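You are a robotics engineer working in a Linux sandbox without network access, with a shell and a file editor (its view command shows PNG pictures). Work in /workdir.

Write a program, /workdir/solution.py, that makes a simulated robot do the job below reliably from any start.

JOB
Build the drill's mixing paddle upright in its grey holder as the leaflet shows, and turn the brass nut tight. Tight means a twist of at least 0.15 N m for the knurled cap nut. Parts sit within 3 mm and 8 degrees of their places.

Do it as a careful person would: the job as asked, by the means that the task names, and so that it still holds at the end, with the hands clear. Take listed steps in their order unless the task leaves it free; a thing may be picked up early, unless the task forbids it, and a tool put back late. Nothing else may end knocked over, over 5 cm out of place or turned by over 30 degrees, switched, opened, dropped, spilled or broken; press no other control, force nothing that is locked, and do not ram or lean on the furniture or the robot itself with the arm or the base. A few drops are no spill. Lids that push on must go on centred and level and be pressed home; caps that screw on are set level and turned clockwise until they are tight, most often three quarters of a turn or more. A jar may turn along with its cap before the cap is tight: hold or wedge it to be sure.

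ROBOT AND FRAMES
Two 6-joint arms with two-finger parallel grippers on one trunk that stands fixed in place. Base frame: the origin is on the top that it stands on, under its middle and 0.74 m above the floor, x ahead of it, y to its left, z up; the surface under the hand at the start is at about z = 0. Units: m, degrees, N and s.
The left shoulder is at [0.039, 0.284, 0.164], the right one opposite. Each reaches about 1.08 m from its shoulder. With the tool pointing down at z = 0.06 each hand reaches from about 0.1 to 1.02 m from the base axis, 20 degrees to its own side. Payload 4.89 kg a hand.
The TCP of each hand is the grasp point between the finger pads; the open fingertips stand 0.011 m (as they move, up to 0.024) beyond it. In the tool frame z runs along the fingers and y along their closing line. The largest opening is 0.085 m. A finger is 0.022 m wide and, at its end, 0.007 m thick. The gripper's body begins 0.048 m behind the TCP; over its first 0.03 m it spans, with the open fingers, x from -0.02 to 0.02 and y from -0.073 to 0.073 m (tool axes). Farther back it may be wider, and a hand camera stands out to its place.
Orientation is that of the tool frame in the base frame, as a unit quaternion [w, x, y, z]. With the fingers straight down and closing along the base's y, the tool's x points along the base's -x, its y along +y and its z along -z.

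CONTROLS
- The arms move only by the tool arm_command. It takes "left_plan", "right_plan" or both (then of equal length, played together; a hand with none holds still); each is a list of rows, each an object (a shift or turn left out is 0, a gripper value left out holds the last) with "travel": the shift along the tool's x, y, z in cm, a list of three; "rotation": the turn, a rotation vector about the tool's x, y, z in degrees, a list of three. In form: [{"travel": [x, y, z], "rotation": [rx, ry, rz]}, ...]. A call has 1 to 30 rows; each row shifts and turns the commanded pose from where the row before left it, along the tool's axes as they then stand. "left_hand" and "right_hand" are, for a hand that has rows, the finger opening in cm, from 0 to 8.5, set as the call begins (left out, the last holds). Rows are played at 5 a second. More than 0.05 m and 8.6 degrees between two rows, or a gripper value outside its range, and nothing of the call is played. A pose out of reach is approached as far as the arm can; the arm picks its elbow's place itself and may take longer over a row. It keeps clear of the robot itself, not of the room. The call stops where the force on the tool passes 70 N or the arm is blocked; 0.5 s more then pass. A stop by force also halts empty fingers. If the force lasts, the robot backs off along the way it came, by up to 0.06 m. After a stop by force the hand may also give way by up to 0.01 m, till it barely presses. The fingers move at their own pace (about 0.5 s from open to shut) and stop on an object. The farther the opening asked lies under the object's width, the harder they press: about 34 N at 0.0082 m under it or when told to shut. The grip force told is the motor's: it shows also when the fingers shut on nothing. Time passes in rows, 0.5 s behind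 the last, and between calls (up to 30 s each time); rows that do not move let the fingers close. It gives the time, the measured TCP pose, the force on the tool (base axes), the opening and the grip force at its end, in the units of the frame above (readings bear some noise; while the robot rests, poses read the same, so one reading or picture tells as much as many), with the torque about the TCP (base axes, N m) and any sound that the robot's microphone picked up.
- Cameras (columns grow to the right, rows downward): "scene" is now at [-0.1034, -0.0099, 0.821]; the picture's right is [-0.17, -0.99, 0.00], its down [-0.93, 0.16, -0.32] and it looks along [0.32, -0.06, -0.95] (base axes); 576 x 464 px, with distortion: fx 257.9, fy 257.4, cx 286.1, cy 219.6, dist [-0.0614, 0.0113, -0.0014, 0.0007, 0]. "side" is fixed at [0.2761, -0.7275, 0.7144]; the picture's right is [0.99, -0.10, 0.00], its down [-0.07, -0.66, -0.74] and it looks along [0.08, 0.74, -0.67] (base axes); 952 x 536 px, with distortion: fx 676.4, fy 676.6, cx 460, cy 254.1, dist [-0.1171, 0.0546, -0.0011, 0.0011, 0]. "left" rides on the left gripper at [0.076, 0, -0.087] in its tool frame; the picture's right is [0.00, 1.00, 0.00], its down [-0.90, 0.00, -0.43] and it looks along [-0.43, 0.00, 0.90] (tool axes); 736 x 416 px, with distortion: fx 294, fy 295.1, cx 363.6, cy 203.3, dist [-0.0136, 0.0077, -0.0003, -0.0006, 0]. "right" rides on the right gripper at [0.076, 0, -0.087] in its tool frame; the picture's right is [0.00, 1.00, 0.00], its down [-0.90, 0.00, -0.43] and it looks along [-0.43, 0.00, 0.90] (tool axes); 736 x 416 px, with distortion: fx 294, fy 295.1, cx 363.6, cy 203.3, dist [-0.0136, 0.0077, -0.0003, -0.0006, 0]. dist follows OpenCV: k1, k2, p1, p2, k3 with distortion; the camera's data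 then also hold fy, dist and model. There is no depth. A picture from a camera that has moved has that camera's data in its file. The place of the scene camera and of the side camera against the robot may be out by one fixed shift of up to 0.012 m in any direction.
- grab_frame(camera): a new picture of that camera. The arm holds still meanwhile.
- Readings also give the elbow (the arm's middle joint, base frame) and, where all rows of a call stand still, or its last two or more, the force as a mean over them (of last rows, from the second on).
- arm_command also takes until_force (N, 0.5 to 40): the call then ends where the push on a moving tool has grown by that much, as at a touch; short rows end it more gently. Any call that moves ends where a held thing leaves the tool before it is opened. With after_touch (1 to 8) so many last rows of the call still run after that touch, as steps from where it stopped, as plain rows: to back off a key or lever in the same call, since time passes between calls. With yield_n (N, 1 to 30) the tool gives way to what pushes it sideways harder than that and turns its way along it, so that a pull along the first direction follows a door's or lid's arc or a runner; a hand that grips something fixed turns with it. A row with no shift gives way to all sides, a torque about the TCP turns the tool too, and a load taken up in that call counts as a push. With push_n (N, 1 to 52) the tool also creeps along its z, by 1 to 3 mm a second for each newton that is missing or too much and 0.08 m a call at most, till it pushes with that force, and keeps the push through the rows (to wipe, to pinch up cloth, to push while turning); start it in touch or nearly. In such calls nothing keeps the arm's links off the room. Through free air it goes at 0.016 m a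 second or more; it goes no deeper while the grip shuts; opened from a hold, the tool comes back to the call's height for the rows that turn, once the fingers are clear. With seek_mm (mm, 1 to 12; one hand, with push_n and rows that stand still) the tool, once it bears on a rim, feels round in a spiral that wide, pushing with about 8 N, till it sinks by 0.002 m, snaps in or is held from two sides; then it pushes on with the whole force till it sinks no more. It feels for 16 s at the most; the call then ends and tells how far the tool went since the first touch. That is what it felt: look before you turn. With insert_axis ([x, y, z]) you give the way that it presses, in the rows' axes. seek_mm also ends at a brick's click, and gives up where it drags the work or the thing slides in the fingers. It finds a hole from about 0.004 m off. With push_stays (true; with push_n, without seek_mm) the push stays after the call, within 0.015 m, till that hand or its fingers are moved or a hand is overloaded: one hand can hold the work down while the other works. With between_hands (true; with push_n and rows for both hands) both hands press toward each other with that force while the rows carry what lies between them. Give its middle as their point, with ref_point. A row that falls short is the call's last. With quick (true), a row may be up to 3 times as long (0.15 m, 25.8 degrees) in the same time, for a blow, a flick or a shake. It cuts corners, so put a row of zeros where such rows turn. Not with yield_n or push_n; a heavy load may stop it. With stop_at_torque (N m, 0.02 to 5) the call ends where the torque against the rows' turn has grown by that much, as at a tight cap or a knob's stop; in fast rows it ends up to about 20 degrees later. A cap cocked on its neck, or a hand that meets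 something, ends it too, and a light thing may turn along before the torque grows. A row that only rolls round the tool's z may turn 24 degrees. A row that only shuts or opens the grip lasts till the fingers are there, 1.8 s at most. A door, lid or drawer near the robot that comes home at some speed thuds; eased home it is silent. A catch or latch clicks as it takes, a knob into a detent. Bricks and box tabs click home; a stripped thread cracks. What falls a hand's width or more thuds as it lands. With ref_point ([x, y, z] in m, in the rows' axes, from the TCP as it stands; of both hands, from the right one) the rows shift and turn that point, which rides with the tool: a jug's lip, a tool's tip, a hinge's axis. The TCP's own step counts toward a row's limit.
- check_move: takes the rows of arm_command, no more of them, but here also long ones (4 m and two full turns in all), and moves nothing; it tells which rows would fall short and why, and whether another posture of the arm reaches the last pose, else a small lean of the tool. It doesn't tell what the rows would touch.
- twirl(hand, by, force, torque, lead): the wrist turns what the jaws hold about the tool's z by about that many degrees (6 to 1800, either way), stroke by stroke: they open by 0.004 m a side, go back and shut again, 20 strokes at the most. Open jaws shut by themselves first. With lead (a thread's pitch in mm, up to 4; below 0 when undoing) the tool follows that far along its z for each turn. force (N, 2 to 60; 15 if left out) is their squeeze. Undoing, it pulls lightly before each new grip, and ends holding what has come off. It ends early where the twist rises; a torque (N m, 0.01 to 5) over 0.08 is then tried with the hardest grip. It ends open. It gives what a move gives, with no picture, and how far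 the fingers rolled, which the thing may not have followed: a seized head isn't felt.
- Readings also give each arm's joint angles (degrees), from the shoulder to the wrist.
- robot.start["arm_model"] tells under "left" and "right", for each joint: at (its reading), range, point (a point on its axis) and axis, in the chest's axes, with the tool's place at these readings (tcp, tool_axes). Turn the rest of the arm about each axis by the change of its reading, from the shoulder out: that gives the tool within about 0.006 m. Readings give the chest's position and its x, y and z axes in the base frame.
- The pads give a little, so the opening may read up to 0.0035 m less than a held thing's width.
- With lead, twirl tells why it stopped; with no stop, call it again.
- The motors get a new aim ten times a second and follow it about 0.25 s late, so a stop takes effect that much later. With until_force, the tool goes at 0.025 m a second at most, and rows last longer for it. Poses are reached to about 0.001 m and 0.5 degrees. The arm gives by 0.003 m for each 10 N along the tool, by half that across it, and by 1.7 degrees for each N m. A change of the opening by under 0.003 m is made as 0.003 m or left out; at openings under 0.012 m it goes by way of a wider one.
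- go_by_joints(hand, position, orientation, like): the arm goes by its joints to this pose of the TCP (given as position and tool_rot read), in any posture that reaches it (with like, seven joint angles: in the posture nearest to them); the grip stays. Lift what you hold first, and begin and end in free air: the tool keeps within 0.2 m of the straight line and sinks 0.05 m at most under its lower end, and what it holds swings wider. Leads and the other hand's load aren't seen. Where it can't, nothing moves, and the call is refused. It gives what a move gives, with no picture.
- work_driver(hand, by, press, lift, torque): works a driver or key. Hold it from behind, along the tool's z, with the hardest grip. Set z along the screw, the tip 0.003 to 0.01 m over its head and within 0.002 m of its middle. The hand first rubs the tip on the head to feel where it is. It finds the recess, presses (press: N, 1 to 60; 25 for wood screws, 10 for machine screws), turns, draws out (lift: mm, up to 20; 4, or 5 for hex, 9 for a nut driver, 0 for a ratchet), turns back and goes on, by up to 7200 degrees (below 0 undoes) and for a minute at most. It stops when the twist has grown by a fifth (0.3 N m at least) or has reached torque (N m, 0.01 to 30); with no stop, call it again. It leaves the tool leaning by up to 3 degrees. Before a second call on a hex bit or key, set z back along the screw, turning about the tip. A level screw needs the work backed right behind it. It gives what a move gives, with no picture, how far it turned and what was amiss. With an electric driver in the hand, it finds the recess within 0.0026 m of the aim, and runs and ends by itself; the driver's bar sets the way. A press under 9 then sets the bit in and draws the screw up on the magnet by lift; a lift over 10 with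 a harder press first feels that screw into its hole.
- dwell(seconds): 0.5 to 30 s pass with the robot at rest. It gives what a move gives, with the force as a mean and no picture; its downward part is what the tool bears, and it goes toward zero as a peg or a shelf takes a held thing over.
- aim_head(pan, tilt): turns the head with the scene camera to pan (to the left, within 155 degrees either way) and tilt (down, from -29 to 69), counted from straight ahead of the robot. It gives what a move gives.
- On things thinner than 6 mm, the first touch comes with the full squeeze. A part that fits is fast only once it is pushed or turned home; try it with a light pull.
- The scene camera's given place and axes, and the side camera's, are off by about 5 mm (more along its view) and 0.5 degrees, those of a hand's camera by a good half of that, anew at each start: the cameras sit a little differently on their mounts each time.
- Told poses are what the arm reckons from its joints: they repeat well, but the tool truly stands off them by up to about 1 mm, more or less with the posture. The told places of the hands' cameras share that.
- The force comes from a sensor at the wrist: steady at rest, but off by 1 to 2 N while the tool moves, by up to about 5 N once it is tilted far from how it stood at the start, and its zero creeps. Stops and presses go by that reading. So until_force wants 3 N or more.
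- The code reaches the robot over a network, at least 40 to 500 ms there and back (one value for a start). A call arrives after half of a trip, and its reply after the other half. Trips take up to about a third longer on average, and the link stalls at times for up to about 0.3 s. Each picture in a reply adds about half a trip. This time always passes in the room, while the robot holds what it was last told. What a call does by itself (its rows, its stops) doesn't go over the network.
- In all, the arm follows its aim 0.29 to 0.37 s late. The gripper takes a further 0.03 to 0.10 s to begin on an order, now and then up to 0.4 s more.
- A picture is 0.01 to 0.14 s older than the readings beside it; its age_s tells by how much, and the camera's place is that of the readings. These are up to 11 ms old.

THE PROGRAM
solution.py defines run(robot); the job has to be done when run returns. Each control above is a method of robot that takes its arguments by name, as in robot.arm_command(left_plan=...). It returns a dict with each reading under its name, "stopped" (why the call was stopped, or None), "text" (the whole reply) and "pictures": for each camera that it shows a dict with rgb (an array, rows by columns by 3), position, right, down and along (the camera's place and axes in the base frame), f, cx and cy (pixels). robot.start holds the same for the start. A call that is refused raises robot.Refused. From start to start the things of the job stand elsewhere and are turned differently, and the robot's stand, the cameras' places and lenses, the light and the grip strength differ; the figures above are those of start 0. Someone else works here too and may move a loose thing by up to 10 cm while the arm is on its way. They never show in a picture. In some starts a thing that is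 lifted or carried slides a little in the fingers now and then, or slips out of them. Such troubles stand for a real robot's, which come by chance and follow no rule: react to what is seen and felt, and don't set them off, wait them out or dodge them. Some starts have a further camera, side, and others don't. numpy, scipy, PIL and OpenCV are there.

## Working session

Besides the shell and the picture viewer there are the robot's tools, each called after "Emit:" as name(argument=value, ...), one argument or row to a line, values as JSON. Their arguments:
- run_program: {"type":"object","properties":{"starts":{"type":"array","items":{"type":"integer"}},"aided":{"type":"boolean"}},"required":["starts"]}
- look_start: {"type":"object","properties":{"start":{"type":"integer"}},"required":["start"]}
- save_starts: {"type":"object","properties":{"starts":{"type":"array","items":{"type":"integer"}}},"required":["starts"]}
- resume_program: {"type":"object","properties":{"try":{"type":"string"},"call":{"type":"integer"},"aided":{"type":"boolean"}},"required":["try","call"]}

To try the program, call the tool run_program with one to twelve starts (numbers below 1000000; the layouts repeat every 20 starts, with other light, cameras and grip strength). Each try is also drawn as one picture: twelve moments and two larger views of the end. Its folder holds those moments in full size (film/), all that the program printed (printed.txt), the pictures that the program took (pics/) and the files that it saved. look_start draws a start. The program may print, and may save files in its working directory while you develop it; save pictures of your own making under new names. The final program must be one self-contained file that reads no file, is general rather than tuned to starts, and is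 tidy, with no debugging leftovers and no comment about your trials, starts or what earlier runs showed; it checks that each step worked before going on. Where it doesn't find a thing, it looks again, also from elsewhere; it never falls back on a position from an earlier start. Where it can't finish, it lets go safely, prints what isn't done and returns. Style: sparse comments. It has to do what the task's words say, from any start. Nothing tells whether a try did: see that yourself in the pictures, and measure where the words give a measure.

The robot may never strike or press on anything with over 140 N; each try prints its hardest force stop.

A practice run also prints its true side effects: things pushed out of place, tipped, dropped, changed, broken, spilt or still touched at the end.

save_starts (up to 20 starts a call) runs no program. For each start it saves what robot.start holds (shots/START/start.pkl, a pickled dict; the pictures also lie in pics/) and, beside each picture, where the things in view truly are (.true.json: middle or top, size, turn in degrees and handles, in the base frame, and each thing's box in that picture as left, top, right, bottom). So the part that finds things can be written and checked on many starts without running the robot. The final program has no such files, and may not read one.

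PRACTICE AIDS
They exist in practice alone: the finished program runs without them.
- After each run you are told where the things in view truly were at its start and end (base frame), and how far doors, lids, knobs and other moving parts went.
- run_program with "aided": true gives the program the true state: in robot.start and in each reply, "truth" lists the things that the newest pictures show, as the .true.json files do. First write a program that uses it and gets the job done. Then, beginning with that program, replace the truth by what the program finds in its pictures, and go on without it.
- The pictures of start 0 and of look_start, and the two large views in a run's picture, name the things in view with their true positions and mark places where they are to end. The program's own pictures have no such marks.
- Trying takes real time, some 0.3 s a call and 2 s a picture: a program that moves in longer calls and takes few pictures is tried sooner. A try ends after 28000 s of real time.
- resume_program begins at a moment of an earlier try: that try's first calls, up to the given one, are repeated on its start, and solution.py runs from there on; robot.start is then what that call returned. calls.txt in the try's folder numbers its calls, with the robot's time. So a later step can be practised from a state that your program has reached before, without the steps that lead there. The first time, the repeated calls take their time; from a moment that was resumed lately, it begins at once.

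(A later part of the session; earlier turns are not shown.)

```bash
cd /workdir && cat src/d_find.py
```

```text
# ---------------------------------------------------------------- finding things

CELL = 2 * MM
GROUND = np.stack(np.meshgrid(np.arange(-0.05, 0.52, CELL), np.arange(-0.5, 0.5, CELL), indexing='ij'), -1)
COARSE_TO_FINE = (8, 6, 4, 3, 2, 1.5, 1.5)
CONVINCING = 0.4
SAME_COLOUR = {NUT: GUARD.shape, LONG_SPACER: HOLDER}


def ramp(values, zero, one):
    return np.clip((values - zero) / (one - zero), 0, 1).astype(np.float32)


def usual_tint(views, points):
    pixels = [view.project(points) for view in views]
    return np.median(np.vstack([sample(view.tint, at)[sample(view.clear, at) > 0.99]
                                for view, at in zip(views, pixels)]), 0)


def thin_things(view, morphology):
    disc = cv2.getStructuringElement(cv2.MORPH_ELLIPSE, (13, 13))
    return ramp(cv2.morphologyEx(view.tint[..., 2], morphology, disc), 0.06, 0.3)


def likeness(part, view, white):
    """How well each pixel has the part's colour; white is the tint of the grey board."""
    red, blue, light = np.moveaxis(view.tint - white, 2, 0)
    if part is SHAFT:
        return np.maximum(thin_things(view, cv2.MORPH_TOPHAT), thin_things(view, cv2.MORPH_BLACKHAT))
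    if part in (GUARD, NUT):
        overexposed = ramp(blue + 2 * red, -0.15, -0.3)
        return np.maximum(ramp(blue, -0.45, -0.6) * ramp(red, 0.5, 0.4), overexposed)
    if part is PROPELLER:
        return ramp(red, 0.3, 0.45) * ramp(blue, -0.5, -0.3)
    if part is TURBINE:
        return ramp(blue - red, 0.15, 0.35)
    if part is LONG_SPACER:
        return ramp(np.hypot(red, blue), 0.4, 0.25) * ramp(light, -0.55, -0.9)
    return ramp(np.hypot(red, blue), 0.3, 0.2) * ramp(light, -1.2, -0.8)


def overhead(views, images, z, hidden=()):
    """The mean of the views' images on the level z, as a map over GROUND."""
    points = np.dstack([GROUND, np.full(GROUND.shape[:2], z)])
    total, count = 0, 0
    for view, image in zip(views, images):
        pixels, clear = view.project(points), view.clear * (1 - view.cover(hidden))
        total, count = total + sample(image * clear, pixels), count + sample(clear, pixels)
    return (total / (count + 0.5)).astype(np.float32)


def blobs(image, inner, outer):
    band = outer & ~inner
    return cv2.filter2D(image, -1, inner / inner.sum() - band / band.sum(), borderType=cv2.BORDER_REPLICATE)


def round_blobs(image, radius):
    span = np.arange(-32, 33) * CELL
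    distance = np.hypot(span, span[:, None])
    return blobs(image, distance < 0.9 * radius, distance < radius + 0.014)


def peaks(scores, count, apart):
    scores = scores.copy()
    for _ in range(count):
        cell = np.unravel_index(scores.argmax(), scores.shape)
        yield cell
        scores[norm(GROUND - GROUND[cell], axis=2) < apart] = -np.inf


def rectangles(image, inner, outer, yaws, count):
    """Poses at which a map is full in the inner rectangle and empty round it; both are (xs, ys) in mm."""
    half = int(norm(np.abs(outer).max(1)) * MM / CELL)
    span = np.arange(-half, half + 1) * CELL / MM
    cells = box(span, span, (0,)).reshape(len(span), -1, 3)
    scores = []
    for yaw in yaws:
        local = apply(spin(-yaw), cells)[..., :2]
        masks = [((local > np.min(sides, 1)) & (local < np.max(sides, 1))).all(2) for sides in (inner, outer)]
        scores.append(blobs(image, *masks))
    return [shift(*GROUND[cell]) @ spin(yaws[np.argmax([score[cell] for score in scores])])
            for cell in peaks(np.max(scores, 0), count, 0.04)]


def sweep(shape, frames, views, heights=(0,)):
    """Slides each pose about by up to a centimetre; gives them back at their best places, the best first."""
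    steps = np.arange(-10, 10.1, 1.5)
    shifts, scored = box(steps, steps, heights) * MM, []
    for frame in frames:
        hits, count = np.zeros(len(shifts)), 20
        for view in views:
            points, _, normals = view.outline(shape, frame)
            every = slice(None, None, len(points) // 60 + 1)
            pixels = view.project(points[every] + shifts[:, None])
            contrast = (view.contrast(pixels, normals[every]) / (sample(view.level, pixels) + 1)) ** 2
            hits, count = hits + (contrast / (contrast + EDGE_LEVEL ** 2)).sum(1), count + pixels.shape[1]
        scored.append((hits.max() / count, shift(*shifts[hits.argmax()]) @ frame))
    return [frame for _, frame in sorted(scored, key=lambda entry: -entry[0])]


def nearest(views, spot, count):
    """The views that show a place best."""
    return sorted(views, key=lambda view: -sample(view.clear, view.project(spot[None, :3, 3]))[0]
                  / norm((view.camera - spot)[:3, 3]))[:count]


def best_fit(shape, frames, views, slack, reaches=COARSE_TO_FINE, **options):
    fits = [refine([Fit(shape, frame, slack, **options)], views, reaches) for frame in frames]
    return max(fits, key=lambda fit: fit.support)


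def centred(tool, frame):
    """The part's pose as the closing pads leave it: its axis in the plane midway between them."""
    held = inv(tool) @ frame
    lean = np.cross(held[:3, 2], held[:3, 2] * (1, 0, 1))
    held[:3, :3] = pose(turn=np.degrees(lean))[:3, :3] @ held[:3, :3]
    held[1, 3] = 0
    return tool @ held


def laid(part, frame, z):
    """The nearest pose in which the part lies, or stands on its head, on the level z."""
    hinge = part.middle(frame) @ spin(np.degrees(np.arctan2(frame[1, 2], frame[0, 2])))
    droop = 2.4 * (part is SHAFT)
    frame = hinge @ pitch(droop - wrap(tilt_of(frame), 90)) @ inv(hinge) @ frame
    return shift(z=z - apply(frame, part.shape.points)[:, 2].min()) @ frame


def fit_held(part, frame, view, gauged):
    """Between the pads a part can slide, pitch and twist, but not move along their closing line."""
    pivot = frame @ spin(yaw_of(inv(frame) @ view.tool @ DOWN)) @ shift(z=part.height - part.bite / 2)
    if gauged:
        return best_fit(part.shape, [frame], [view], (1, 0.4, 0.1, 0.2, 3, 0.1), pivot=pivot)
    twists, play = (range(-24, 25, 12), 15) if part in BLADED else ([0], 0.1)
    twisted = [frame @ spin(twist) for twist in twists]
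    slipped = [start @ shift(z=slip) for start in twisted for slip in np.arange(0, -part.bite, -0.004)]
    steady = best_fit(part.shape, twisted, [view], (0.5, 0.4, 0.5, 0.2, 0.7, play), (4, 3, 2, 1.5), pivot=pivot)
    slid = best_fit(part.shape, slipped, [view], (3, 0.4, 3, 0.2, 5, play), pivot=pivot)
    return steady if steady.support > 0.93 * slid.support else slid


class Scene:
    """Where everything was last seen."""

    def __init__(self, views, mount):
        self.where, self.built = {}, []
        self.table = usual_tint(views, filled((0, 330), (-450, 450), (0, 0), 10))
        low = self.off_colour(views, 0.004)
        frames = rectangles(low, ((-100, 100), (-140, 140)), ((-115, 115), (-155, 155)), range(0, 180, 3), 1)
        plate, holder = best_fit(PLATE, frames, views, ON_TABLE), self.search_holder(views)
        refine([plate, holder], views, COARSE_TO_FINE, mount)
        board = best_fit(BOARD, [plate.frame, plate.frame @ spin(180)], views, ON_TABLE, (3, 2, 1.5))
        low[norm(GROUND - board.frame[:2, 3], axis=2) < 0.15] = 0
        frames = rectangles(low, ((0, 30), (-210, 210)), ((-20, 30), (-260, 260)), range(-45, 46, 2), 1)
        leaflet = best_fit(LEAFLET, frames, views, ON_TABLE)
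        if board.support < 0.3 or leaflet.support < 0.2 or holder.support < 0.5:
            raise Failure('the board, the leaflet or the holder was not found')
        self.board, self.leaflet, self.holder = board.frame, leaflet.frame, holder.frame
        self.white = usual_tint(views, apply(self.board, filled((-90, 90), (-130, 130), (8, 8), 10)))
        self.where[SHAFT] = self.board @ IN_STAND
        for part in (GUARD, TURBINE, PROPELLER, NUT, LONG_SPACER, SHORT_SPACER):
            self.search(part, views)

    def off_colour(self, views, z):
        """A map of what differs from the table in colour, or is brighter; shadows do not count."""
        changes = [np.maximum(view.tint - self.table, (-9, -9, 0)) * (1, 1, 0.5) for view in views]
        return overhead(views, [ramp(norm(change, axis=2), 0.12, 0.22) for change in changes], z)

    def things(self, *but):
        fixed = [(LEAFLET, self.leaflet), (HOLDER, self.holder), (STAND, self.board)]
        return fixed + [(part.shape, frame) for part, frame in self.where.items() if part not in but]

    def furniture(self, *but):
        return [body for shape, frame in self.things(*but) for body in shape.solids.placed(frame)]

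    def bodies(self, *but):
        """Everything that the hand has to keep clear of above the table and the board."""
        return self.furniture(*but) + ROBOT.solids.bodies + PEGS.solids.placed(self.board)

    def floor(self):
        return [np.array([[0.0, 0, 1, 0]]), *PLATE.solids.placed(self.board)]

    def levels(self, frame, radius):
        """The heights of the table, board, holder or guard disc on a ring round the frame."""
        bodies = PLATE.solids.placed(self.board) + STAND.solids.placed(self.board) + HOLDER.solids.placed(self.holder)
        bodies += GUARD.shape.solids.placed(self.where[GUARD])[1:] if GUARD in self.built else []
        return np.unique(Solids(bodies).tops(frame[:3, 3] + ring(radius, 0, 12)))

    # the holder and what is built in it

    def stack(self):
        bodies = [hull / MM for part in self.built if part not in BLADED
                  for hull in part.shape.hulls(shift(z=part.seat))]
        return Shape([HOLDER.corners[0] / MM, *bodies], spacing=2.5) if bodies else HOLDER

    def search_holder(self, views):
        frames = rectangles(self.off_colour(views, 0.025), ((-50, 50), (-40, 40)), ((-70, 70), (-60, 60)),
                            range(0, 180, 5), 3)
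        if GUARD in self.built:
            frames = sweep(self.stack(), [frame @ spin(yaw) for frame in frames for yaw in range(0, 180, 10)], views)
        return best_fit(self.stack(), frames[:3], views, ON_TABLE)

    def move_holder(self, frame):
        for part in self.built:
            self.where[part] = frame @ inv(self.holder) @ self.where[part]
        self.holder = frame

    def track_holder(self, views, screens=()):
        blades = [body for part in self.built if part in BLADED for body in part.shape.solids.placed(self.where[part])]
        slack = (5, 5, 0.02, 0.02, 0.02, 0.2 if GUARD in self.built else 2)
        fit = best_fit(self.stack(), [self.holder], views, slack, screens=[*screens, *blades])
        if fit.support > 0.3:
            self.move_holder(fit.frame)
        return fit.support > 0.3

    def read_label(self, views):
        """Turns the holder's frame so that its lettered face is at -y; tells whether a long face was seen well."""
        sights = []
        for turn, view in product((0, 180), views):
            face = self.holder @ spin(turn) @ shift(y=-0.04, z=0.018)
            pixels = view.project(apply(face, box(range(-30, 31, 2), (0,), (-9, 0, 9)) * MM)).reshape(-1, 3, 2)
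            eye = apply(inv(face), view.camera[:3, 3])
            below, middle, above = sample(view.tint[..., 2], pixels).mean(0)
            lettered = middle - (below + above) / 2 > 0.09
            sights.append((-eye[1] / (eye @ eye) * sample(view.clear, pixels).min(), turn + 180 * (not lettered)))
        quality, turn = max(sights)
        if quality > 0.5:
            self.holder = self.holder @ spin(turn)
        return quality > 0.5

    def fit_built(self, part, frame, views):
        fit = best_fit(part.shape, [frame @ spin(twist) for twist in ((0, -10, 10) if part.period else (0,))], views,
                       (0.5, 0.5, 4, 0.3, 0.3, 10), (6, 4, 3, 2, 1.5), screens=self.bodies(part))
        return fit.frame if fit.support > 0.36 else None

    # loose parts

    def merit(self, part, fit, views):
        """Edge support, less where the shape does not have the part's colour."""
        decoys = [hull for shape, frame in self.things() if shape is SAME_COLOUR.get(part)
                  for hull in shape.hulls(frame)]
        coloured, area = 0, 1
        for view in views:
            cover, telling = view.cover(part.shape.hulls(fit.frame)) * view.clear, 1 - view.cover(decoys)
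            coloured += (cover * telling * likeness(part, view, self.white)).sum()
            area += (cover * (0.3 + 0.7 * telling)).sum()
        return fit.support * (1 if part is SHAFT else min(1, 2 * coloured / area))

    def sockets(self):
        return self.board @ IN_STAND, self.holder @ shift(z=SHAFT.seat)

    def socketed(self, part, frame):
        return part is SHAFT and any(norm((frame - socket)[:3, 3]) < 6 * MM for socket in self.sockets())

    def rests(self, part, frame):
        """Whether the part would lie on something there, and be sunk in nothing."""
        gap = Solids(self.floor() + self.furniture(part)).distance(apply(frame, part.shape.points)).min()
        return self.socketed(part, frame) or abs(gap) < 4 * MM

    def slid(self, part, frame, views):
        return best_fit(part.shape, [frame], views, ON_TABLE, screens=self.furniture(part), pivot=part.middle(frame))

    def settled(self, part, frames, views):
        """A free fit, or a level one where the part can rest so and that explains the pictures about as well."""
        screens = self.furniture(part)
        if self.socketed(part, frames[0]):
            return best_fit(part.shape, frames, views, (0.5, 0.5, 0.1, 1, 1, 0.1), screens=screens)
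        free = best_fit(part.shape, frames, views, LOOSE, (6, 4, 3, 2, 1.5, 1.5), screens=screens)
        if part not in BLADED and is_lying(free.frame):  # a lying rod rolls into line with the pads
            free.local = spin(np.degrees(np.arctan2(-free.frame[2, 0], free.frame[2, 1])))
        fits, tilt = [(free.support, free)], tilt_of(free.frame)
        for z in self.levels(free.frame, 0.01) if tilt < (4 if part is SHAFT else 25) else ():
            starts = [upright(frame @ shift(z=part.height), z) for frame in (free.frame, frames[0])]
            fit = best_fit(part.shape, starts, views, ON_TABLE, (6, 4, 3, 2, 1.5), screens=screens)
            middle, hub, rim = (self.levels(fit.frame, r) for r in (2 * MM, part.hub / 2 - 2 * MM, part.radius))
            if middle.max() == z >= hub.max():
                fits.append((fit.support * (1.35 if middle.min() == rim.max() else 1.08), fit))
        for z in self.levels(part.middle(free.frame), 0.01) if tilt > 65 and part in (SHAFT, NUT, *SPACERS) else ():
            fit = self.slid(part, laid(part, free.frame, z), views)
            if self.rests(part, fit.frame):
                fits.append((fit.support * 1.15, fit))
        return max(fits, key=lambda entry: entry[0])[1]

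    def track(self, part, views):
        """Whether the last view has the part where it was; colour counts less here, as glare can wash it out."""
        frame = self.where[part]
        fit = self.slid(part, frame, views) if tilt_of(frame) > 45 else self.settled(part, [frame], views)
        latest = refine([Fit(part.shape, fit.frame, ON_TABLE, screens=fit.screens)], views[-1:], (1.5,))
        found = (latest.support + self.merit(part, latest, views[-1:])) / 2 > (0.3 if part is SHAFT else CONVINCING)
        if found:
            self.where[part] = fit.frame
        return found

    def votes(self, part, views, heights, open_tops=()):
        """Maps of where the views agree on the part's colour, one for each height."""
        images = [likeness(part, view, self.white) for view in views]
        if part is SHORT_SPACER:
            images = [image * thin_things(view, cv2.MORPH_TOPHAT) for image, view in zip(images, views)]
        hidden = [hull for shape, frame in self.things(part) if shape not in open_tops for hull in shape.hulls(frame)]
        return np.array([overhead(views, images, z, hidden + ROBOT.corners) for z in heights])

    def upright_guesses(self, part, views):
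        if part is SHAFT:
            yield from ([socket] for socket in self.sockets())
        heights = (0.06, 0.1, 0.14, 0.18) if part is SHAFT else (0.02,)
        scores = round_blobs(self.votes(part, views, heights).mean(0), 0.006 if part is SHAFT else part.radius)
        for cell in peaks(scores, 6, 0.02):
            spot, twists = shift(*GROUND[cell]), range(0, part.period or 1, 10)
            if scores[cell] > 0.03:
                frames = [spot @ shift(z=z) @ spin(twist) for z, twist in product(self.levels(spot, 0.01), twists)]
                yield sweep(part.shape, frames, nearest(views, spot, 6))[:2]

    def lying_shaft_guesses(self, views):
        low = self.votes(SHAFT, views, (0.01, 0.02, 0.03), {HOLDER}).mean(0)
        for spot in rectangles(low, ((-100, 100), (-6, 6)), ((-100, 100), (-20, 20)), range(0, 180, 2), 3):
            frames = [spot @ shift(along, 0, 0.012 + abs(rise) / 500) @ spin(end) @ pitch(90 + rise) @ spin(90)
                      @ shift(z=-SHAFT.height / 2)
                      for end, along, rise in product((0, 180), (-0.04, -0.02, 0, 0.02, 0.04), range(-18, 19, 3))]
            yield sweep(SHAFT.shape, frames, nearest(views, spot, 3), (-7, 0, 7))[:8]

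    def fallen_guesses(self, part, views):
        heights, foot = np.arange(0.01, 0.101, 0.01), shift(z=-part.height / 2)
        open_tops = {HOLDER, GUARD.shape} - {SAME_COLOUR.get(part)}
        scores = np.array([round_blobs(votes, part.radius) for votes in self.votes(part, views, heights, open_tops)])
        for cell in peaks(scores.max(0), 3, 0.02):
            spot = shift(*GROUND[cell], heights[scores[(..., *cell)].argmax()])
            frames = [spot @ spin(yaw) @ pitch(tilt) @ foot @ spin(twist - yaw * np.sign(90 - tilt))
                      for tilt in np.linspace(0, 180, 9) for twist in range(0, part.period or 1, 20)
                      for yaw in np.linspace(0, 360, int(1 + 17 * np.sin(np.radians(tilt))), endpoint=False)]
            for flipped in (False, True):
                half = [frame for frame in frames if (tilt_of(frame) > 100) == flipped]
                yield sweep(part.shape, half, nearest(views, spot, 3), (-7, 0, 7))[:6]

    def search(self, part, views, fallen=False):
        """Looks for the part everywhere, standing and perhaps fallen over; tells whether it was found."""
        guesses, best = self.upright_guesses(part, views), (CONVINCING, None)
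        if fallen:
            lying = self.lying_shaft_guesses(views) if part is SHAFT else self.fallen_guesses(part, views)
            guesses = chain(guesses, lying)
        for frames in guesses:
            fit = self.settled(part, frames, views)
            if self.rests(part, fit.frame):
                merit = self.merit(part, fit, views) * (0.8 if tilt_of(fit.frame) > 120 else 1)
                best = max(best, (merit, fit), key=lambda entry: entry[0])
            if best[0] > 0.55:
                break
        if best[1]:
            self.where[part] = best[1].frame
        return best[1] is not None

    def free_spots(self, part):
        """Level places for the part away from the holder, those with the most room first."""
        spots = filled((130, 280), (-200, 260), (20, 20), 25)
        room = np.minimum(Solids(self.bodies()).distance(spots), norm(spots - self.holder[:3, 3], axis=1) - 0.1)
        for k in np.argsort(-room):
            levels = self.levels(shift(*spots[k]), part.radius + 5 * MM)
            if len(levels) == 1 and room[k] > part.radius:
                yield shift(*spots[k, :2], levels[0])
```

```bash
cd /workdir && cat src/e_job.py
```

```text
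# ---------------------------------------------------------------- planning

SURVEY = [(0.2, -0.08, 0.34, -80), (0.17, -0.17, 0.3, 0), (0.17, 0.17, 0.33, 0), (0.2, 0.17, 0.28, 90),
          (0.24, 0.1, 0.33, 180), (0.24, -0.12, 0.28, 180)]
SECOND_SURVEY = [(0.3, -0.25, 0.3, 150), (0.3, -0.25, 0.3, 30), (0.32, 0, 0.3, 0), (0.3, 0.22, 0.3, 0),
                 (0.28, 0.26, 0.3, 100), (0.3, 0.05, 0.3, 170)]
CROSSING = shift(0.26, 0, TRAVEL_Z) @ spin(MID_HEADING) @ DOWN
OPEN, SPARE = 0.085, 0.016
STEEP = 35


def cheapest(options, surcharge):
    """Yields (cost, option) pairs' options by total cost; surcharges are worked out late, and None rules one out."""
    heap = [(cost, k, False, option) for k, (cost, option) in enumerate(options)]
    heapq.heapify(heap)
    while heap:
        cost, k, complete, option = heapq.heappop(heap)
        if complete:
            yield option
        elif (extra := surcharge(option)) is not None:
            heapq.heappush(heap, (cost + extra, k, True, option))


def crowding(tools, hand, solids):
    """A cost for passing close to things with the hand or the arm; None where they would touch."""
    gap = 0.012
    for tool in tools:
        links = right_arm_links(tool)
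        if links is None:
            return None
        gap = min(gap, solids.distance(apply(tool, hand)).min(), (solids.distance(links[0]) - links[1]).min())
        if gap < 1.5 * MM:
            return None
    return 0.25 * ((0.012 - gap) / MM) ** 2


def heading_cost(tool, now):
    heading = yaw_of(tool @ DOWN)
    return 0.04 * abs(wrap(heading - MID_HEADING)) + 0.02 * abs(wrap(heading - yaw_of(now @ DOWN)))


def raised(tool):
    return at_height(tool, max(tool[2, 3], TRAVEL_Z))


def plumb(tool):
    return upright(tool @ DOWN, tool[2, 3]) @ DOWN


def grips(part, frame):
    """Tool poses in the part's frame, with costs: the fingers close across the hub and may lean about that line."""
    ends = [np.eye(4)] + [shift(z=part.height) @ DOWN] * (part in SPACERS)
    headings = range(30, 360, 60) if part is SHAFT else range(0, 360, 10)
    leans, depths = range(-48, 49, 8), [(0, part.bite, 8), (14, 0.7 * part.bite, 8), (10, part.bite + 6 * MM, 0)]
    if is_lying(frame):
        leans, depths = range(-88, 89, 8), [(0, part.bite, 5), (8, 0.7 * part.bite, 5), (20, part.bite, 2)]
    if is_lying(frame) and part is SHAFT:
        depths = [(abs(bite - 60) / 3 - 3 * reach, bite * MM, reach)
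                  for bite, reach in product(range(50, 141, 10), (3, 6))]
    for end, heading, lean, (cost, bite, reach) in product(ends, headings, leans, depths):
        level = part.height - bite + (reach * np.cos(np.radians(lean)) + 11 * abs(np.sin(np.radians(lean)))) * MM
        grip = spin(heading) @ shift(z=level) @ pitch(lean) @ DOWN @ shift(z=reach * MM - FINGERTIP)
        slant = slant_of(frame @ end @ grip)
        if slant < 52 and (reach or lean):
            camera_below = lean < -48
            yield cost + 0.5 * abs(lean) + 0.3 * slant + 30 * camera_below, (end, grip)


def rough_grips(part, frame):
    """A small fallen part can be taken any way round, which is good enough to bring it into the open."""
    if part in (SHORT_SPACER, NUT) and tilt_of(frame) > 45:
        middle = inv(frame) @ part.middle(frame)
        for heading, lean in product(range(0, 360, 15), range(-32, 33, 8)):
            reach = (6 - 11 * abs(np.sin(np.radians(lean)))) * MM
            yield 120 + abs(lean), (np.eye(4), middle @ spin(heading) @ pitch(lean) @ DOWN @ shift(z=reach - FINGERTIP))


def stances(part, grip):
    """Poses on a level, with costs, from which a part so held settles upright or, failing that, on its side."""
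    lean, limit = slant_of(grip), np.degrees(np.arctan2(part.hub, part.height)) - 5
    hinge = np.cross(UP, grip[:3, 2])
    for tilt in [*np.arange(0, np.clip(lean - STEEP, 1, limit), 4), 90]:
        frame = pose(turn=tilt * hinge / (norm(hinge) + 1e-9))
        frame[2, 3] = -apply(frame, part.shape.points)[:, 2].min()
        cost = 0.3 * tilt + 60 * is_lying(frame) + max(0, lean - tilt - 44)
        yield from ((cost, spin(turn) @ frame) for turn in range(0, 360, 15))


def approach(tool):
    """From afar, near and just clear to the grip; the last leg is plumb, to clear pegs and sockets."""
    clear = shift(z=0.045 if tool[2, 3] > 0.12 else 0.018) @ tool
    near = clear @ shift(z=-0.04)
    return [raised(near), near, clear, tool]


# ---------------------------------------------------------------- the job

class Job:
    def __init__(self, robot):
        self.robot, self.arm = robot, Arm(robot, 'right')
        self.mount, self.scene = np.eye(4), None
        self.held = self.in_hand = self.taken_from = None
        self.blocked, self.tight = [], False

    def run(self):
        self.park_left_arm()
        self.survey()
        self.make_room()
        for part in PARTS:
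            self.build_in(part)
        self.tighten()
        self.square_up()

    # looking

    def look(self):
        picture = self.robot.grab_frame(camera='right')['pictures']['right']
        return View(picture, self.arm.tool, self.arm.read('opening'), self.mount)

    def route(self, *goals):
        """A way over everything to the goals, if the arm can follow one."""
        start, end = raised(self.arm.aim), raised(goals[0])
        first, last = ([plumb(tool)] if slant_of(tool) > STEEP else [] for tool in (start, end))
        for detour in ([], [CROSSING]):
            way = [start, *first, *detour, *last, end, *goals]
            if self.arm.reaches(*way):
                return way
        return None

    def travel(self, goal):
        if not (way := self.route(goal)):
            raise Failure('the arm finds no way')
        self.arm.go(*way)

    def tour(self, stops):
        for x, y, z, heading in stops:
            if way := self.route(shift(x, y, z) @ spin(heading) @ DOWN):
                self.arm.go(*way, opening=OPEN)
                yield self.look()

    def look_at(self, point, distance, headings):
        """A view of a point from the side that the first reachable heading gives."""
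        hand, solids = hand_points(OPEN), Solids(self.scene.bodies())
        for heading in headings:
            tool = shift(*point[:2], 0.275) @ spin(heading) @ DOWN @ shift(x=distance)
            if crowding([tool], hand, solids) == 0 and (way := self.route(tool)):
                self.arm.go(*way, opening=OPEN)
                return self.look()
        raise Failure('no place to look from')

    def look_at_stack(self, turn=0):
        heading = yaw_of(self.arm.aim @ DOWN) + turn
        return self.look_at(self.scene.holder[:3, 3], 0.05, heading + np.array([0, 40, -40, 90, -90, 140, -140, 180]))

    def park_left_arm(self):
        left = Arm(self.robot, 'left')
        arc = [shift(*LEFT_BASE[:2]) @ spin(-swing) @ shift(0.36, -0.134, CEILING) @ DOWN
               for swing in np.linspace(left.read('joint angles')[0], -140, 16)]
        left.go(at_height(left.aim, CEILING), *arc, arc[-1] @ shift(x=-0.26))

    def survey(self):
        self.arm.go(at_height(self.arm.aim, CEILING))
        views = list(self.tour(SURVEY))
        try:
            self.scene = Scene(views, self.mount)
        except Failure:
            views += self.tour(SECOND_SURVEY)
            self.scene = Scene(views, self.mount)
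        self.read_label(views)

    def read_label(self, views):
        for turn in (90, -90):
            if self.scene.read_label(views):
                return
            headings = yaw_of(self.scene.holder) + turn + np.array([0, 25, -25, 180])
            views = [self.look_at(self.scene.holder[:3, 3], 0.1, headings)]
        self.scene.read_label(views)

    def find_holder(self):
        views = list(self.tour(SURVEY))
        if self.scene.track_holder(views):
            return
        fit = self.scene.search_holder(views)
        if fit.support < 0.35:
            raise Failure('the holder was not found again')
        turn = 180 * (abs(yaw_of(inv(self.scene.holder) @ fit.frame)) > 90)
        self.scene.move_holder(fit.frame @ spin(turn))

    def find(self, part):
        self.scene.where.pop(part, None)
        for stops in (SURVEY, SECOND_SURVEY):
            if self.scene.search(part, list(self.tour(stops)), fallen=True):
                return
        raise Failure(f'the {part.name} was not found')

    def steady(self, part, grip, views, tolerance):
        """Adds a look to the views of the part and updates its place; tells whether it has stayed put."""
        before = self.scene.where[part]
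        views[:] = *views[-2:], self.look()
        if self.scene.track(part, views):
            return not differ(before, self.scene.where[part], tolerance, 10)
        self.blocked.append(before @ grip)  # so the next look at that place is from elsewhere
        del views[:-1], self.scene.where[part]
        self.scene.search(part, views)
        return False

    # picking up and putting down

    def free_grips(self, part, frame, bodies):
        """The grips that keep clear of the bodies, the handiest first."""
        hand, others = hand_points(part.hub + SPARE), Solids(bodies)
        fingers = np.vstack([points[points[:, 2] > -0.015] for points in (hand, hand_points(part.hub))])
        close = Solids(self.scene.floor() + part.shape.solids.placed(frame)[1:])

        def surcharge(option):
            way = approach(frame @ option[0] @ option[1])
            if not all(differ(way[-1], tool, 0.008, 25) for tool in self.blocked):
                return None
            if min(close.distance(apply(way[-1], points)).min() for points in (fingers, hand)) < 1 * MM:
                return None
            return crowding([*way[:0:-1], *between(way[1], way[0], 0.07, 90)], hand, others)

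        return cheapest([(cost + heading_cost(frame @ end @ grip, self.arm.aim), (end, grip))
                         for cost, (end, grip) in chain(grips(part, frame), rough_grips(part, frame))], surcharge)

    def plan_pick(self, part):
        frame = self.scene.where[part]
        for end, grip in islice(self.free_grips(part, frame, self.scene.bodies(part)), 25):
            if way := self.route(*approach(frame @ end @ grip)):
                self.scene.where[part] = frame @ end
                return grip, way[:-3]
        del self.scene.where[part], self.blocked[:]
        raise Failure(f'the {part.name} cannot be reached')

    def reach_for(self, part):
        """Brings the open fingers round the part, looking twice on the way; gives the grip."""
        views = []
        for _ in range(8):
            if part not in self.scene.where:
                views = []
                self.find(part)
            grip, way = self.plan_pick(part)
            self.arm.go(*way, opening=part.hub + SPARE)
            if not self.steady(part, grip, views, 12 * MM):
                continue
            self.arm.go(*approach(self.scene.where[part] @ grip)[:2])
            if not self.steady(part, grip, views, 3 * MM):
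                continue
            _, near, clear, tool = approach(self.scene.where[part] @ grip)
            if self.arm.move(clear, tool, step=0.005, until_force=6):
                return grip
            self.blocked.append(tool)
            self.arm.go(clear, near, step=0.02)
        raise Failure(f'the fingers did not get round the {part.name}')

    def pick(self, part):
        grip = self.reach_for(part)
        frame = self.scene.where[part]
        way = approach(frame @ grip)
        self.arm.fingers(0)
        if not (self.arm.laden if slant_of(grip) > 50 else self.arm.holds(part)):
            self.arm.fingers(part.hub + SPARE)
            self.arm.go(*way[-2::-1], step=0.02)
            raise Failure(f'the fingers missed the {part.name}')
        self.held, self.in_hand = part, inv(self.arm.tool) @ centred(self.arm.tool, frame)
        self.taken_from = self.scene.where.pop(part), way
        self.arm.go(way[2], step=0.008)
        self.arm.go(way[1], way[0])

    def plan_delivery(self, targets, lift, but=()):
        """The handiest of the (cost, pose) targets to which the held part can be lowered from lift above."""
        hand, solids = hand_points(self.held.hub + SPARE), Solids(self.scene.floor() + self.scene.bodies(*but))

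        def tools(frame):
            return [shift(z=z) @ frame @ inv(self.in_hand) for z in (lift, lift / 2, 0.005)]

        options = [(cost + heading_cost(frame @ inv(self.in_hand), self.arm.aim), frame) for cost, frame in targets]
        for frame in islice(cheapest(options, lambda frame: crowding(tools(frame), hand, solids)), 25):
            if self.route(*tools(frame)):
                return frame
        raise Failure(f'there is no way to deliver the {self.held.name}')

    def let_go(self):
        self.arm.fingers(self.held.hub + SPARE - 2 * MM)
        self.held = None
        self.arm.go(shift(z=0.02) @ self.arm.aim, step=0.01)
        self.arm.go(raised(self.arm.aim))

    def put_down(self):
        """Stands the held part on a free spot, or else puts it back the way it was taken."""
        part, scene = self.held, self.scene
        frame, way = self.taken_from
        spots = () if part is SHAFT else enumerate(islice(scene.free_spots(part), 20))
        targets = [(0.5 * rank + cost, spot @ stance)
                   for (rank, spot), (cost, stance) in product(spots, stances(part, inv(self.in_hand)))]
        with suppress(Failure):
            frame = self.plan_delivery(targets, 0.1)
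            tool = frame @ inv(self.in_hand)
            way = [raised(tool), shift(z=-0.005) @ tool]
            frame = frame if is_lying(frame) else upright(frame, scene.levels(frame, 0).max())
        self.travel(way[0])
        self.arm.move(*way[1:], step=0.004, until_force=4)
        scene.where[part] = frame
        self.let_go()

    def free_hand(self):
        if self.held and self.arm.laden:
            self.arm.go(raised(self.arm.aim), step=0.015)
            self.put_down()
        self.held = None
        self.arm.go(raised(self.arm.aim), step=0.02)

    def make_room(self):
        """Moves aside the parts that the growing paddle would put out of the hand's reach."""
        scene, paddle = self.scene, []
        for count, part in enumerate(PARTS, 1):
            bodies = scene.bodies(*PARTS[:count]) + paddle
            if part in scene.where and not any(self.free_grips(part, scene.where[part], bodies)):
                with suppress(Failure):
                    self.pick(part)
                self.free_hand()
            paddle += part.shape.solids.placed(scene.holder @ shift(z=part.seat))

    # building

    def build_in(self, part):
        for tries_left in range(6, -1, -1):
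            try:
                self.pick(part)
                return self.thread(part)
            except Failure as failure:
                if not tries_left:
                    raise
                print(f'{part.name}: {failure}; trying again')
                self.free_hand()
                if part not in self.scene.where and self.seated(part):
                    return

    def check_grip(self, part, view, gauged=False):
        fit = fit_held(part, self.arm.tool @ self.in_hand, view, gauged)
        if not self.arm.laden or fit.support < 0.28:
            raise Failure('it is not in the fingers as it was taken')
        self.in_hand = inv(self.arm.tool) @ fit.frame

    def aim_at_stack(self, part, above):
        """Checks the grip and the holder's place from beside it, where the held part does not hide it."""
        scene, arm = self.scene, self.arm
        load = np.vstack([hand_points(part.hub), apply(self.in_hand, part.shape.points)])
        ahead = spin(yaw_of(above @ DOWN))
        asides = [shift(*apply(ahead, np.array([0.07, side, 0]))) @ above for side in (-0.07, 0.07)]
        for aside in sorted(asides, key=lambda aside: norm(aside[:2, 3] - arm.aim[:2, 3])):
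            if crowding([aside], load, Solids(scene.bodies())) == 0 and (way := self.route(aside)):
                arm.go(*way)
                view = self.look()
                self.check_grip(part, view)
                if not scene.track_holder([view], part.shape.solids.placed(arm.tool @ self.in_hand)):
                    self.put_down()
                    self.find_holder()
                    raise Failure('the holder was not where it had been')
                return

    def thread(self, part):
        scene, arm, as_taken = self.scene, self.arm, self.in_hand
        hover = (HOLDER_TOP if part is SHAFT else SHAFT_TOP) + 0.025

        def best_turn():
            target = scene.holder @ shift(z=self.lowest(part))
            targets = [(0, target @ spin(turn)) for turn in range(0, 360, part.period or 15)]
            return inv(target) @ self.plan_delivery(targets, hover - target[2, 3], but=[SHAFT])

        def tool_for(turn, z):
            return scene.holder @ turn @ shift(z=z) @ inv(self.in_hand)

        if slant_of(self.in_hand) < STEEP:
            self.aim_at_stack(part, raised(tool_for(best_turn(), hover)))
        elif part is not SHAFT:
            raise Failure('it has to be stood up and taken from above')
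        turn = best_turn()
        self.travel(tool_for(turn, hover))
        for retry, twist in enumerate((0, 0, 6, -6, 12, -12, 22, -22) if part.period else (0, 0, 0)):
            self.check_grip(part, self.look())
            if part is SHAFT and (retry or abs((inv(as_taken) @ self.in_hand)[2, 3]) > 2 * MM):
                self.gauge_shaft(tool_for(turn, hover))
            arm.settle(tool_for(turn @ spin(twist), hover - 0.01))
            if self.lower_nut() if part is NUT else self.lower(part):
                self.let_go()
                if not self.seated(part):
                    raise Failure('it is not on its seat')
                return
            arm.go(shift(z=hover - self.foot()) @ arm.aim, step=0.01)
        raise Failure('it does not go on')

    def gauge_shaft(self, above):
        """How far the shaft has slid is hard to see from above, so its foot is felt on the holder's top."""
        self.arm.go(above, shift(*self.scene.holder[:3, 0] * 0.02) @ above, step=0.01)
        self.touch_down(HOLDER_TOP - 0.025)
        self.in_hand = self.in_hand @ shift(z=HOLDER_TOP - self.foot())
        self.arm.go(shift(z=0.02) @ self.arm.aim, step=0.01)
        self.check_grip(SHAFT, self.look(), gauged=True)

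    def foot(self):
        return (self.arm.tool @ self.in_hand)[2, 3]

    def lowest(self, part):
        """How far down the hand can take the part before the stud meets the palm; it slides the rest."""
        if part is SHAFT:
            return part.seat
        grip_point = apply(inv(self.in_hand), UP * (FINGERTIP - 8 * MM))[2]
        return max(part.seat, SHAFT_TOP - PALM - 12 * MM - grip_point)

    def touch_down(self, z):
        self.arm.move(shift(z=z - self.foot()) @ self.arm.aim, step=0.004, until_force=4)
        if not self.arm.laden:
            raise Failure('it left the fingers')

    def feel_round(self):
        aim = self.arm.aim
        self.arm.move(aim, aim, push_n=10, seek_mm=4, insert_axis=(-aim[2, :3]).tolist())

    def lower(self, part):
        """Lowers the held part by touch, feeling round where it catches; tells whether it is well engaged."""
        lowest = self.lowest(part)
        for seeks_left in (2, 1, 0):
            self.touch_down(lowest - 0.003 * (lowest == part.seat))
            if self.foot() < lowest + 0.005 or not seeks_left:
                return self.foot() < (HOLDER_TOP - 0.015 if part is SHAFT else SHAFT_TOP - 0.022)
            self.feel_round()

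    def lower_nut(self):
        """The nut has caught the thread if a light pull brings the paddle's weight along."""
        alone = self.arm.weigh()
        for seeks_left in (1, 0):
            self.touch_down(NUT.seat - 0.003)
            self.arm.go(shift(z=0.005) @ self.arm.aim, step=0.003)
            caught = self.arm.weigh() > alone + 1.2
            self.touch_down(NUT.seat - 0.003)
            if caught or not seeks_left:
                return caught
            self.feel_round()

    def seated(self, part):
        """Looks at the part's seat. The nut may still be loose on its stud; blades may sit on the wrong flats."""
        scene, height = self.scene, part.seat + 5 * MM * (part is NUT)
        for turn in (0, 90):
            views = [self.look_at_stack(turn)]
            for twist in range(0, part.period or 1, 60):
                found = scene.fit_built(part, scene.holder @ spin(twist) @ shift(z=height), views)
                if found is not None and abs(found[2, 3] - height) < 3 * MM:
                    yaw = yaw_of(inv(scene.holder) @ found)
                    scene.where[part] = scene.holder @ spin(yaw) @ shift(z=height)
                    if part is PROPELLER and abs(wrap(yaw, part.period)) > 30:
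                        return False
                    scene.built.append(part)
                    scene.track_holder(views)
                    return True
        return False

    def grip_nut(self):
        """Brings the open fingers plumb round the nut on its stud."""
        grip = shift(z=NUT.height - NUT.bite + 3 * MM) @ DOWN @ shift(z=-FINGERTIP)
        for heading in (MID_HEADING, MID_HEADING - 50, MID_HEADING + 50):
            tool = shift(*self.scene.where[NUT][:3, 3]) @ spin(heading) @ grip
            if way := self.route(shift(z=0.03) @ tool, tool):
                self.arm.go(*way[:-1], opening=NUT.hub + SPARE)
                self.arm.settle(shift(z=0.02) @ tool)
                if self.arm.move(tool, step=0.004, until_force=5):
                    return
        raise Failure('the fingers did not get round the nut')

    def tighten(self):
        self.grip_nut()
        for _ in range(8):
            if 'rose to the torque' in self.arm.twirl(by=720, force=15, torque=0.25, lead=0.8):
                break
        else:
            raise Failure('the nut did not get tight')
        self.arm.go(raised(self.arm.aim), step=0.02)
        self.scene.where[NUT] = at_height(self.scene.where[NUT], NUT.seat)
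        self.tight = True

    def inspect(self):
        """Checks the top parts' heights; gives the blades' turn against the holder."""
        views, twists = [self.look_at_stack(), self.look_at_stack(80)], []
        self.scene.track_holder(views)
        for part in (NUT, PROPELLER, TURBINE):
            found = self.scene.fit_built(part, self.scene.where[part], views)
            if found is None or abs(found[2, 3] - part.seat) > 3 * MM:
                raise Failure(f'the {part.name} is not seen on its seat')
            twists.append(wrap(yaw_of(inv(self.scene.holder) @ found), 60))
        return np.mean(twists[1:])

    def square_up(self):
        """Tightening turns the paddle to the end of its play in the socket; this eases it back to the middle."""
        for _ in range(3):
            twist = self.inspect()
            if abs(twist) < 3.5:
                return
            self.grip_nut()
            self.arm.fingers(NUT.hub - 4 * MM)
            self.arm.move(self.arm.aim @ spin(twist), turn=1, stop_at_torque=0.06)
            self.arm.fingers(NUT.hub + SPARE)
            self.arm.go(raised(self.arm.aim), step=0.02)


def run(robot):
    job = Job(robot)
    try:
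        job.run()
        print('The paddle is built and its nut is tight.')
    except (Failure, robot.Refused) as failure:
        left = [part.name for part in PARTS if not job.scene or part not in job.scene.built]
        print(f'Stopped: {failure}. Not done:', ', '.join(left + ['tightening the nut'] * (not job.tight)))
        with suppress(Failure, robot.Refused):
            job.free_hand()
```

```bash
cd /workdir && for f in src/t_dev.py src/t_drop.py src/t_six.py src/t_shaft.py src/t_rain.py ed.py dev.py t51.py ev2.py; do echo "--- $f"; cat $f; done
```

```text
--- src/t_dev.py


# ---- dev harness
import pickle, builtins, time, traceback
np.set_printoptions(suppress=True, precision=1, linewidth=220)
LOG = open('log.txt', 'w'); TRUTH = {}; LOOKS = []; JOB = []
TRUE = {'shaft': 'paddle shaft', 'splash guard': 'splash guard', 'long spacer': 'long spacer', 'turbine': 'six-blade turbine', 'short spacer': 'short spacer', 'propeller': 'three-blade propeller', 'cap nut': 'knurled cap nut'}
def log(*a): builtins.print(*a, file=LOG, flush=True)
def print(*a): log('PRINT', *a); builtins.print(*a)
def fr(f): return '%s tilt %.1f yaw %.1f' % (f[:3, 3] * 1000, tilt_of(f), yaw_of(f))
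def tr(part):
    t = TRUTH.get(TRUE[part.name])
    return 'true c %s yaw %s tilt %s' % (np.array(t['centre']) * 1000, t['yaw'], t['tilt']) if t else ''
def pf(part, f): return 'c %s yaw %.1f tilt %.1f' % (apply(f, UP * part.height / 2) * 1000, yaw_of(f), tilt_of(f))
class Spy:
    def __init__(s, robot): s.r = robot; s.start = robot.start; s.Refused = robot.Refused; s.n = 0
    def __getattr__(s, name):
        def call(**kw):
            s.n += 1; r = getattr(s.r, name)(**kw)
            for t in r.get('truth') or []: TRUTH[t['name']] = t
            extra = [l for l in r['text'].split('\n') if not l.startswith(('t:', 'left', 'right', 'chest', 'head', 'truth'))]
            if name == 'check_move':
                if 'every row is in reach' not in r['text']: log('   #%d check' % s.n, r['text'][:260].replace('\n', ' '))
            elif name == 'grab_frame':
                a = JOB[0].arm; LOOKS.append(dict(tag=traceback.extract_stack()[-3].name, truth=r.get('truth'), tool=a.tool, opening=a.read('opening'), mount=JOB[0].mount.copy(), call=s.n)); pickle.dump(LOOKS, open('log.pkl', 'wb'))
                log('   #%d look %d' % (s.n, len(LOOKS) - 1))
            else:
                w, x, y, z = r['right_tool_rot']; f = pose(r['right_position'], Rotation.from_quat([x, y, z, w]).as_rotvec(degrees=True))
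                log('   #%d t%.0f' % (s.n, r['t']), name if name != 'arm_command' else '', {k: v for k, v in kw.items() if 'plan' not in k and k != 'insert_axis'} or '', fr(f @ DOWN), 'F', r['right_wrist_force'], 'M', r['right_moment'], 'op', r['right_opening'], ' '.join(extra)[:200])
            return r
        return call
def spy(cls, name, after):
    old = getattr(cls, name)
    def new(s, *a, **k):
        try: out = old(s, *a, **k)
        except Failure as e: log(name, 'FAILED', e); raise
        log(name, after(s, out, *a, **k)); return out
    setattr(cls, name, new)
spy(Scene, 'track', lambda s, o, p, v: '%s %s %s | %s' % (p.name, o, pf(p, s.where[p]), tr(p)))
spy(Scene, 'search', lambda s, o, p, v, fallen=False: '%s %s %s %s | %s' % (p.name, 'fallen' * fallen, o, pf(p, s.where[p]) if p in s.where else '', tr(p)))
spy(Scene, 'track_holder', lambda s, o, *a: '%s %s | %s' % (o, fr(s.holder), TRUTH.get('paddle holder', {}).get('centre')))
spy(Scene, 'fit_built', lambda s, o, p, f, v: '%s %s | %s' % (p.name, o is not None and pf(p, o), tr(p)))
spy(Job, 'check_grip', lambda s, o, p, v, gauged=False: '%s | %s' % (pf(p, s.arm.tool @ s.in_hand), tr(p)))
spy(Job, 'plan_pick', lambda s, o, p: '== %s lean %.0f z %.1f' % (p.name, tilt_of(o[0] @ DOWN), o[0][2, 3] * 1000))
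spy(Job, 'inspect', lambda s, o: '%.1f | %s' % (o, [(k, t['yaw']) for k, t in TRUTH.items() if k in ('paddle holder', 'paddle shaft', 'six-blade turbine', 'three-blade propeller', 'knurled cap nut')]))
spy(Arm, 'weigh', lambda s, o: '%.2f' % o)
_fit_held = fit_held
def fit_held(part, frame, view, gauged):
    f = _fit_held(part, frame, view, gauged); d = inv(frame) @ f.frame
    log('  held support %.2f %s shift %s turn %s' % (f.support, 'slid' if f.slack[0] > 0.002 else 'steady', ((apply(f.frame, UP * part.height) - apply(frame, UP * part.height)) @ view.tool[:3, :3]) * 1000, turn_of(d))); return f
_best_fit = best_fit
def best_fit(shape, frames, views, *a, **k):
    f = _best_fit(shape, frames, views, *a, **k); who = traceback.extract_stack()[-2].name
    if who in ('fit_built', 'track_holder'): log('  margin', who, ([p.name for p in PARTS if p.shape is shape] + ['stack%d' % len(JOB[0].scene.built)])[0].replace(' ', '_'), '%.2f' % f.support)
    return f
_init = Job.__init__
def init(s, robot): _init(s, robot); JOB.append(s)
Job.__init__ = init
_run = run
def run(robot):
    try: _run(Spy(robot))
    except Exception: log(traceback.format_exc()); print(traceback.format_exc()[-300:])
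--- src/t_drop.py

# ---- forced drops (dev only)
RNG = []; DROPPED = set(); DROP_PARTS = PARTS; DROP_P = 1.0
_go = Arm.go
def go(s, *goals, **k):
    job = JOB[0]
    if not RNG: RNG.append(np.random.default_rng(int(abs(s.robot.start['pictures']['right']['rgb'].astype(int).sum()))))
    rng = RNG[0]
    if s is job.arm and job.held in DROP_PARTS and job.held not in DROPPED and traceback.extract_stack()[-2].name in ('aim_at_stack',) and rng.random() < 0.9:
        frames = [s.aim]
        for g in goals: frames += between(frames[-1], g, 0.045, 8)
        part = job.held; DROPPED.add(part); n = rng.integers(max(1, len(frames) // 3), max(2, len(frames) - 2, len(frames) // 3 + 1))
        _go(s, *frames[1:n + 1]); at = s.tool @ job.in_hand
        s.move(*(frames[n + 1:n + 4] or [s.aim]), s.aim, opening=part.hub + 0.006); s.move(s.aim, s.aim, s.aim, s.aim); s.fingers(0)
        log('DROP', part.name, 'from', pf(part, at), 'holder', job.scene.holder[:2, 3] * 1000)
        raise Failure('forced drop')
    return _go(s, *goals, **k)
Arm.go = go
--- src/t_six.py
DROP_PARTS = [LONG_SPACER, SHORT_SPACER, NUT, PROPELLER]
def no_twirl(s):
    s.park_left_arm(); s.survey()
    for part in PARTS: s.build_in(part)
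Job.run = no_twirl
--- src/t_shaft.py
DROP_PARTS = [SHAFT]
def short(s):
    s.park_left_arm(); s.survey(); s.build_in(SHAFT)
Job.run = short
_build = Job.build_in
_pp = Job.plan_pick; NO = []
def pp(s, part):
    try: return _pp(s, part)
    except Failure:
        NO.append(1)
        if len(NO) > 1: raise SystemError('unreachable')
        raise
Job.plan_pick = pp
--- src/t_rain.py
DROP_PARTS = []
def rain(s):
    s.park_left_arm(); s.survey(); rng = np.random.default_rng(int(s.scene.holder[0, 3] * 1e5))
    for part in PARTS[:0:-1] * 2:
        try:
            if part not in s.scene.where: continue
            s.pick(part); goal = shift(*s.scene.holder[:2, 3], 0.3) @ spin(50) @ DOWN
            frames = between(s.arm.aim, goal, 0.045, 8); n = rng.integers(1, len(frames))
            _go(s.arm, *frames[:n]); at = s.arm.tool @ s.in_hand
            s.arm.move(*frames[n:n + 3], frames[n:n + 3][-1], opening=part.hub + 0.006); s.held = None
            s.robot.dwell(seconds=4); TRUTH.clear()
            for cam in ('scene', 'right'):
                for t in s.robot.r.grab_frame(camera=cam).get('truth') or []: TRUTH[t['name']] = t
            log('DROP', part.name, 'from', pf(part, at), '->', tr(part))
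            t = TRUTH.get(TRUE[part.name])
            if t and t['tilt'] < 3 and part not in (PROPELLER, TURBINE, GUARD): s.scene.where[part] = shift(*t['centre'][:2], t['centre'][2] - part.height / 2)
        except Failure as e: log('FAIL', e); s.free_hand(); s.scene.where.pop(part, None)
Job.run = rain
--- ed.py
def sub(p,*pairs):
    p='src/'+p; s=open(p).read()
    for a,b in pairs:
        assert s.count(a)==1,(p,s.count(a),a); s=s.replace(a,b)
    open(p,'w').write(s)
def block(p,a,b,new):
    p='src/'+p; s=open(p).read(); i=s.index(a); j=s.index(b,i) if b else len(s); open(p,'w').write(s[:i]+new+s[j:])
--- dev.py
import data, time
src=''.join(open('src/'+f).read() for f in ('a_geom.py','b_arm.py','c_fit.py'))
import os
if os.path.exists('src/d_find.py'): src+=open('src/d_find.py').read()
exec(src)
from vt import tile
np.set_printoptions(suppress=True,precision=2,linewidth=200)
TRUE = {'shaft': 'paddle shaft', 'splash guard': 'splash guard', 'long spacer': 'long spacer', 'turbine': 'six-blade turbine', 'short spacer': 'short spacer', 'propeller': 'three-blade propeller', 'cap nut': 'knurled cap nut'}
def true(T,part):
    t=T[TRUE[part.name]]; f=pose((*t['centre'][:2],t['centre'][2]-part.height/2),(0,0,t['yaw']))
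    return f@shift(x=-0.0033) if part is PROPELLER else f
def fixtures(L):
    T={}
    for l in L[:6]: T.update(l['T'])
    t=T['paddle holder']; h=pose((*t['centre'][:2],0),(0,0,t['yaw']))
    t=T['paddle leaflet']; lf=pose((*t['centre'][:2],0),(0,0,t['yaw']+90))@shift(x=-0.0965)
    return T,h,shift(0.17,T['paddle shaft']['centre'][1]+0.105),lf
def view(l,mount): return View(data.pic(l['file']),l['tool'],l['opening'],mount)
def draw(v,items,centre=None,half=40,zoom=6,gamma=0.6,dots=True):
    im=data_rgb(v)
    if centre is None: c=np.array([368,208]); hw,hh=368,208
    else: c=v.project(np.array(centre)); hw=hh=half
    o=c-(hw,hh); M=np.array([[zoom,0,-zoom*o[0]],[0,zoom,-zoom*o[1]]],float)
    out=cv2.warpAffine(im,M,(int(2*hw*zoom),int(2*hh*zoom)),flags=cv2.INTER_CUBIC)
    out=(np.clip(out/255,0,1)**gamma*255).astype(np.uint8)
    for shape,frame in items if dots else ():
        _,px,_=v.outline(shape,frame)
        for p in (px-o)*zoom: cv2.circle(out,(int(round(p[0])),int(round(p[1]))),1,(0,255,0),-1)
    return out
def data_rgb(v): return v.rgb
def layout(k):
    import json,glob
    T={}
    for f in glob.glob(f'shots/{k}/pics/*.true.json'):
        d=json.load(open(f))
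        for t in (d if isinstance(d,list) else d['things']): T[t['name']]=t
    T,h,b,lf=fixtures([{'T':T}])
    s=Scene.__new__(Scene); s.holder,s.board,s.leaflet=h,b,lf; s.where={p:true(T,p) for p in PARTS}; s.built=[]
    s.where[SHAFT]=b@IN_STAND
    return s
--- t51.py
from dev import *
import re
d='runs/037_start11'; L=data.run(d); ims=[]; look=None; rows=[]
for l in open(d+'/log.txt'):
    m=re.match(r'   #\d+ look (\d+)',l)
    if m: look=int(m[1])
    m=re.match(r'track cap nut (\w+) c \[(.*?)\]',l)
    if m: rows.append((look,np.array(m[2].split(),float)*MM))
for i,c in rows[:16]:
    v=view(L[i],L[i]['mount']); ims.append(draw(v,[],centre=c,half=36,zoom=2.6,gamma=0.9))
tile(ims,8,'v/a.png'); print([r[0] for r in rows])
--- ev2.py
import subprocess,sys,re
out=subprocess.run(['python3','ev.py',sys.argv[1]],capture_output=True,text=True).stdout
for blk in re.split(r'\n(?=start)',out):
    head,*rest=blk.replace(': ',':\n    ',1).split('\n'); rest=[r.strip() for r in rest if r.strip() and not r.strip().startswith('weigh')]
    if rest: print(head,' | '.join(r[:110] for r in rest[:9]),'...' if len(rest)>9 else '')
```

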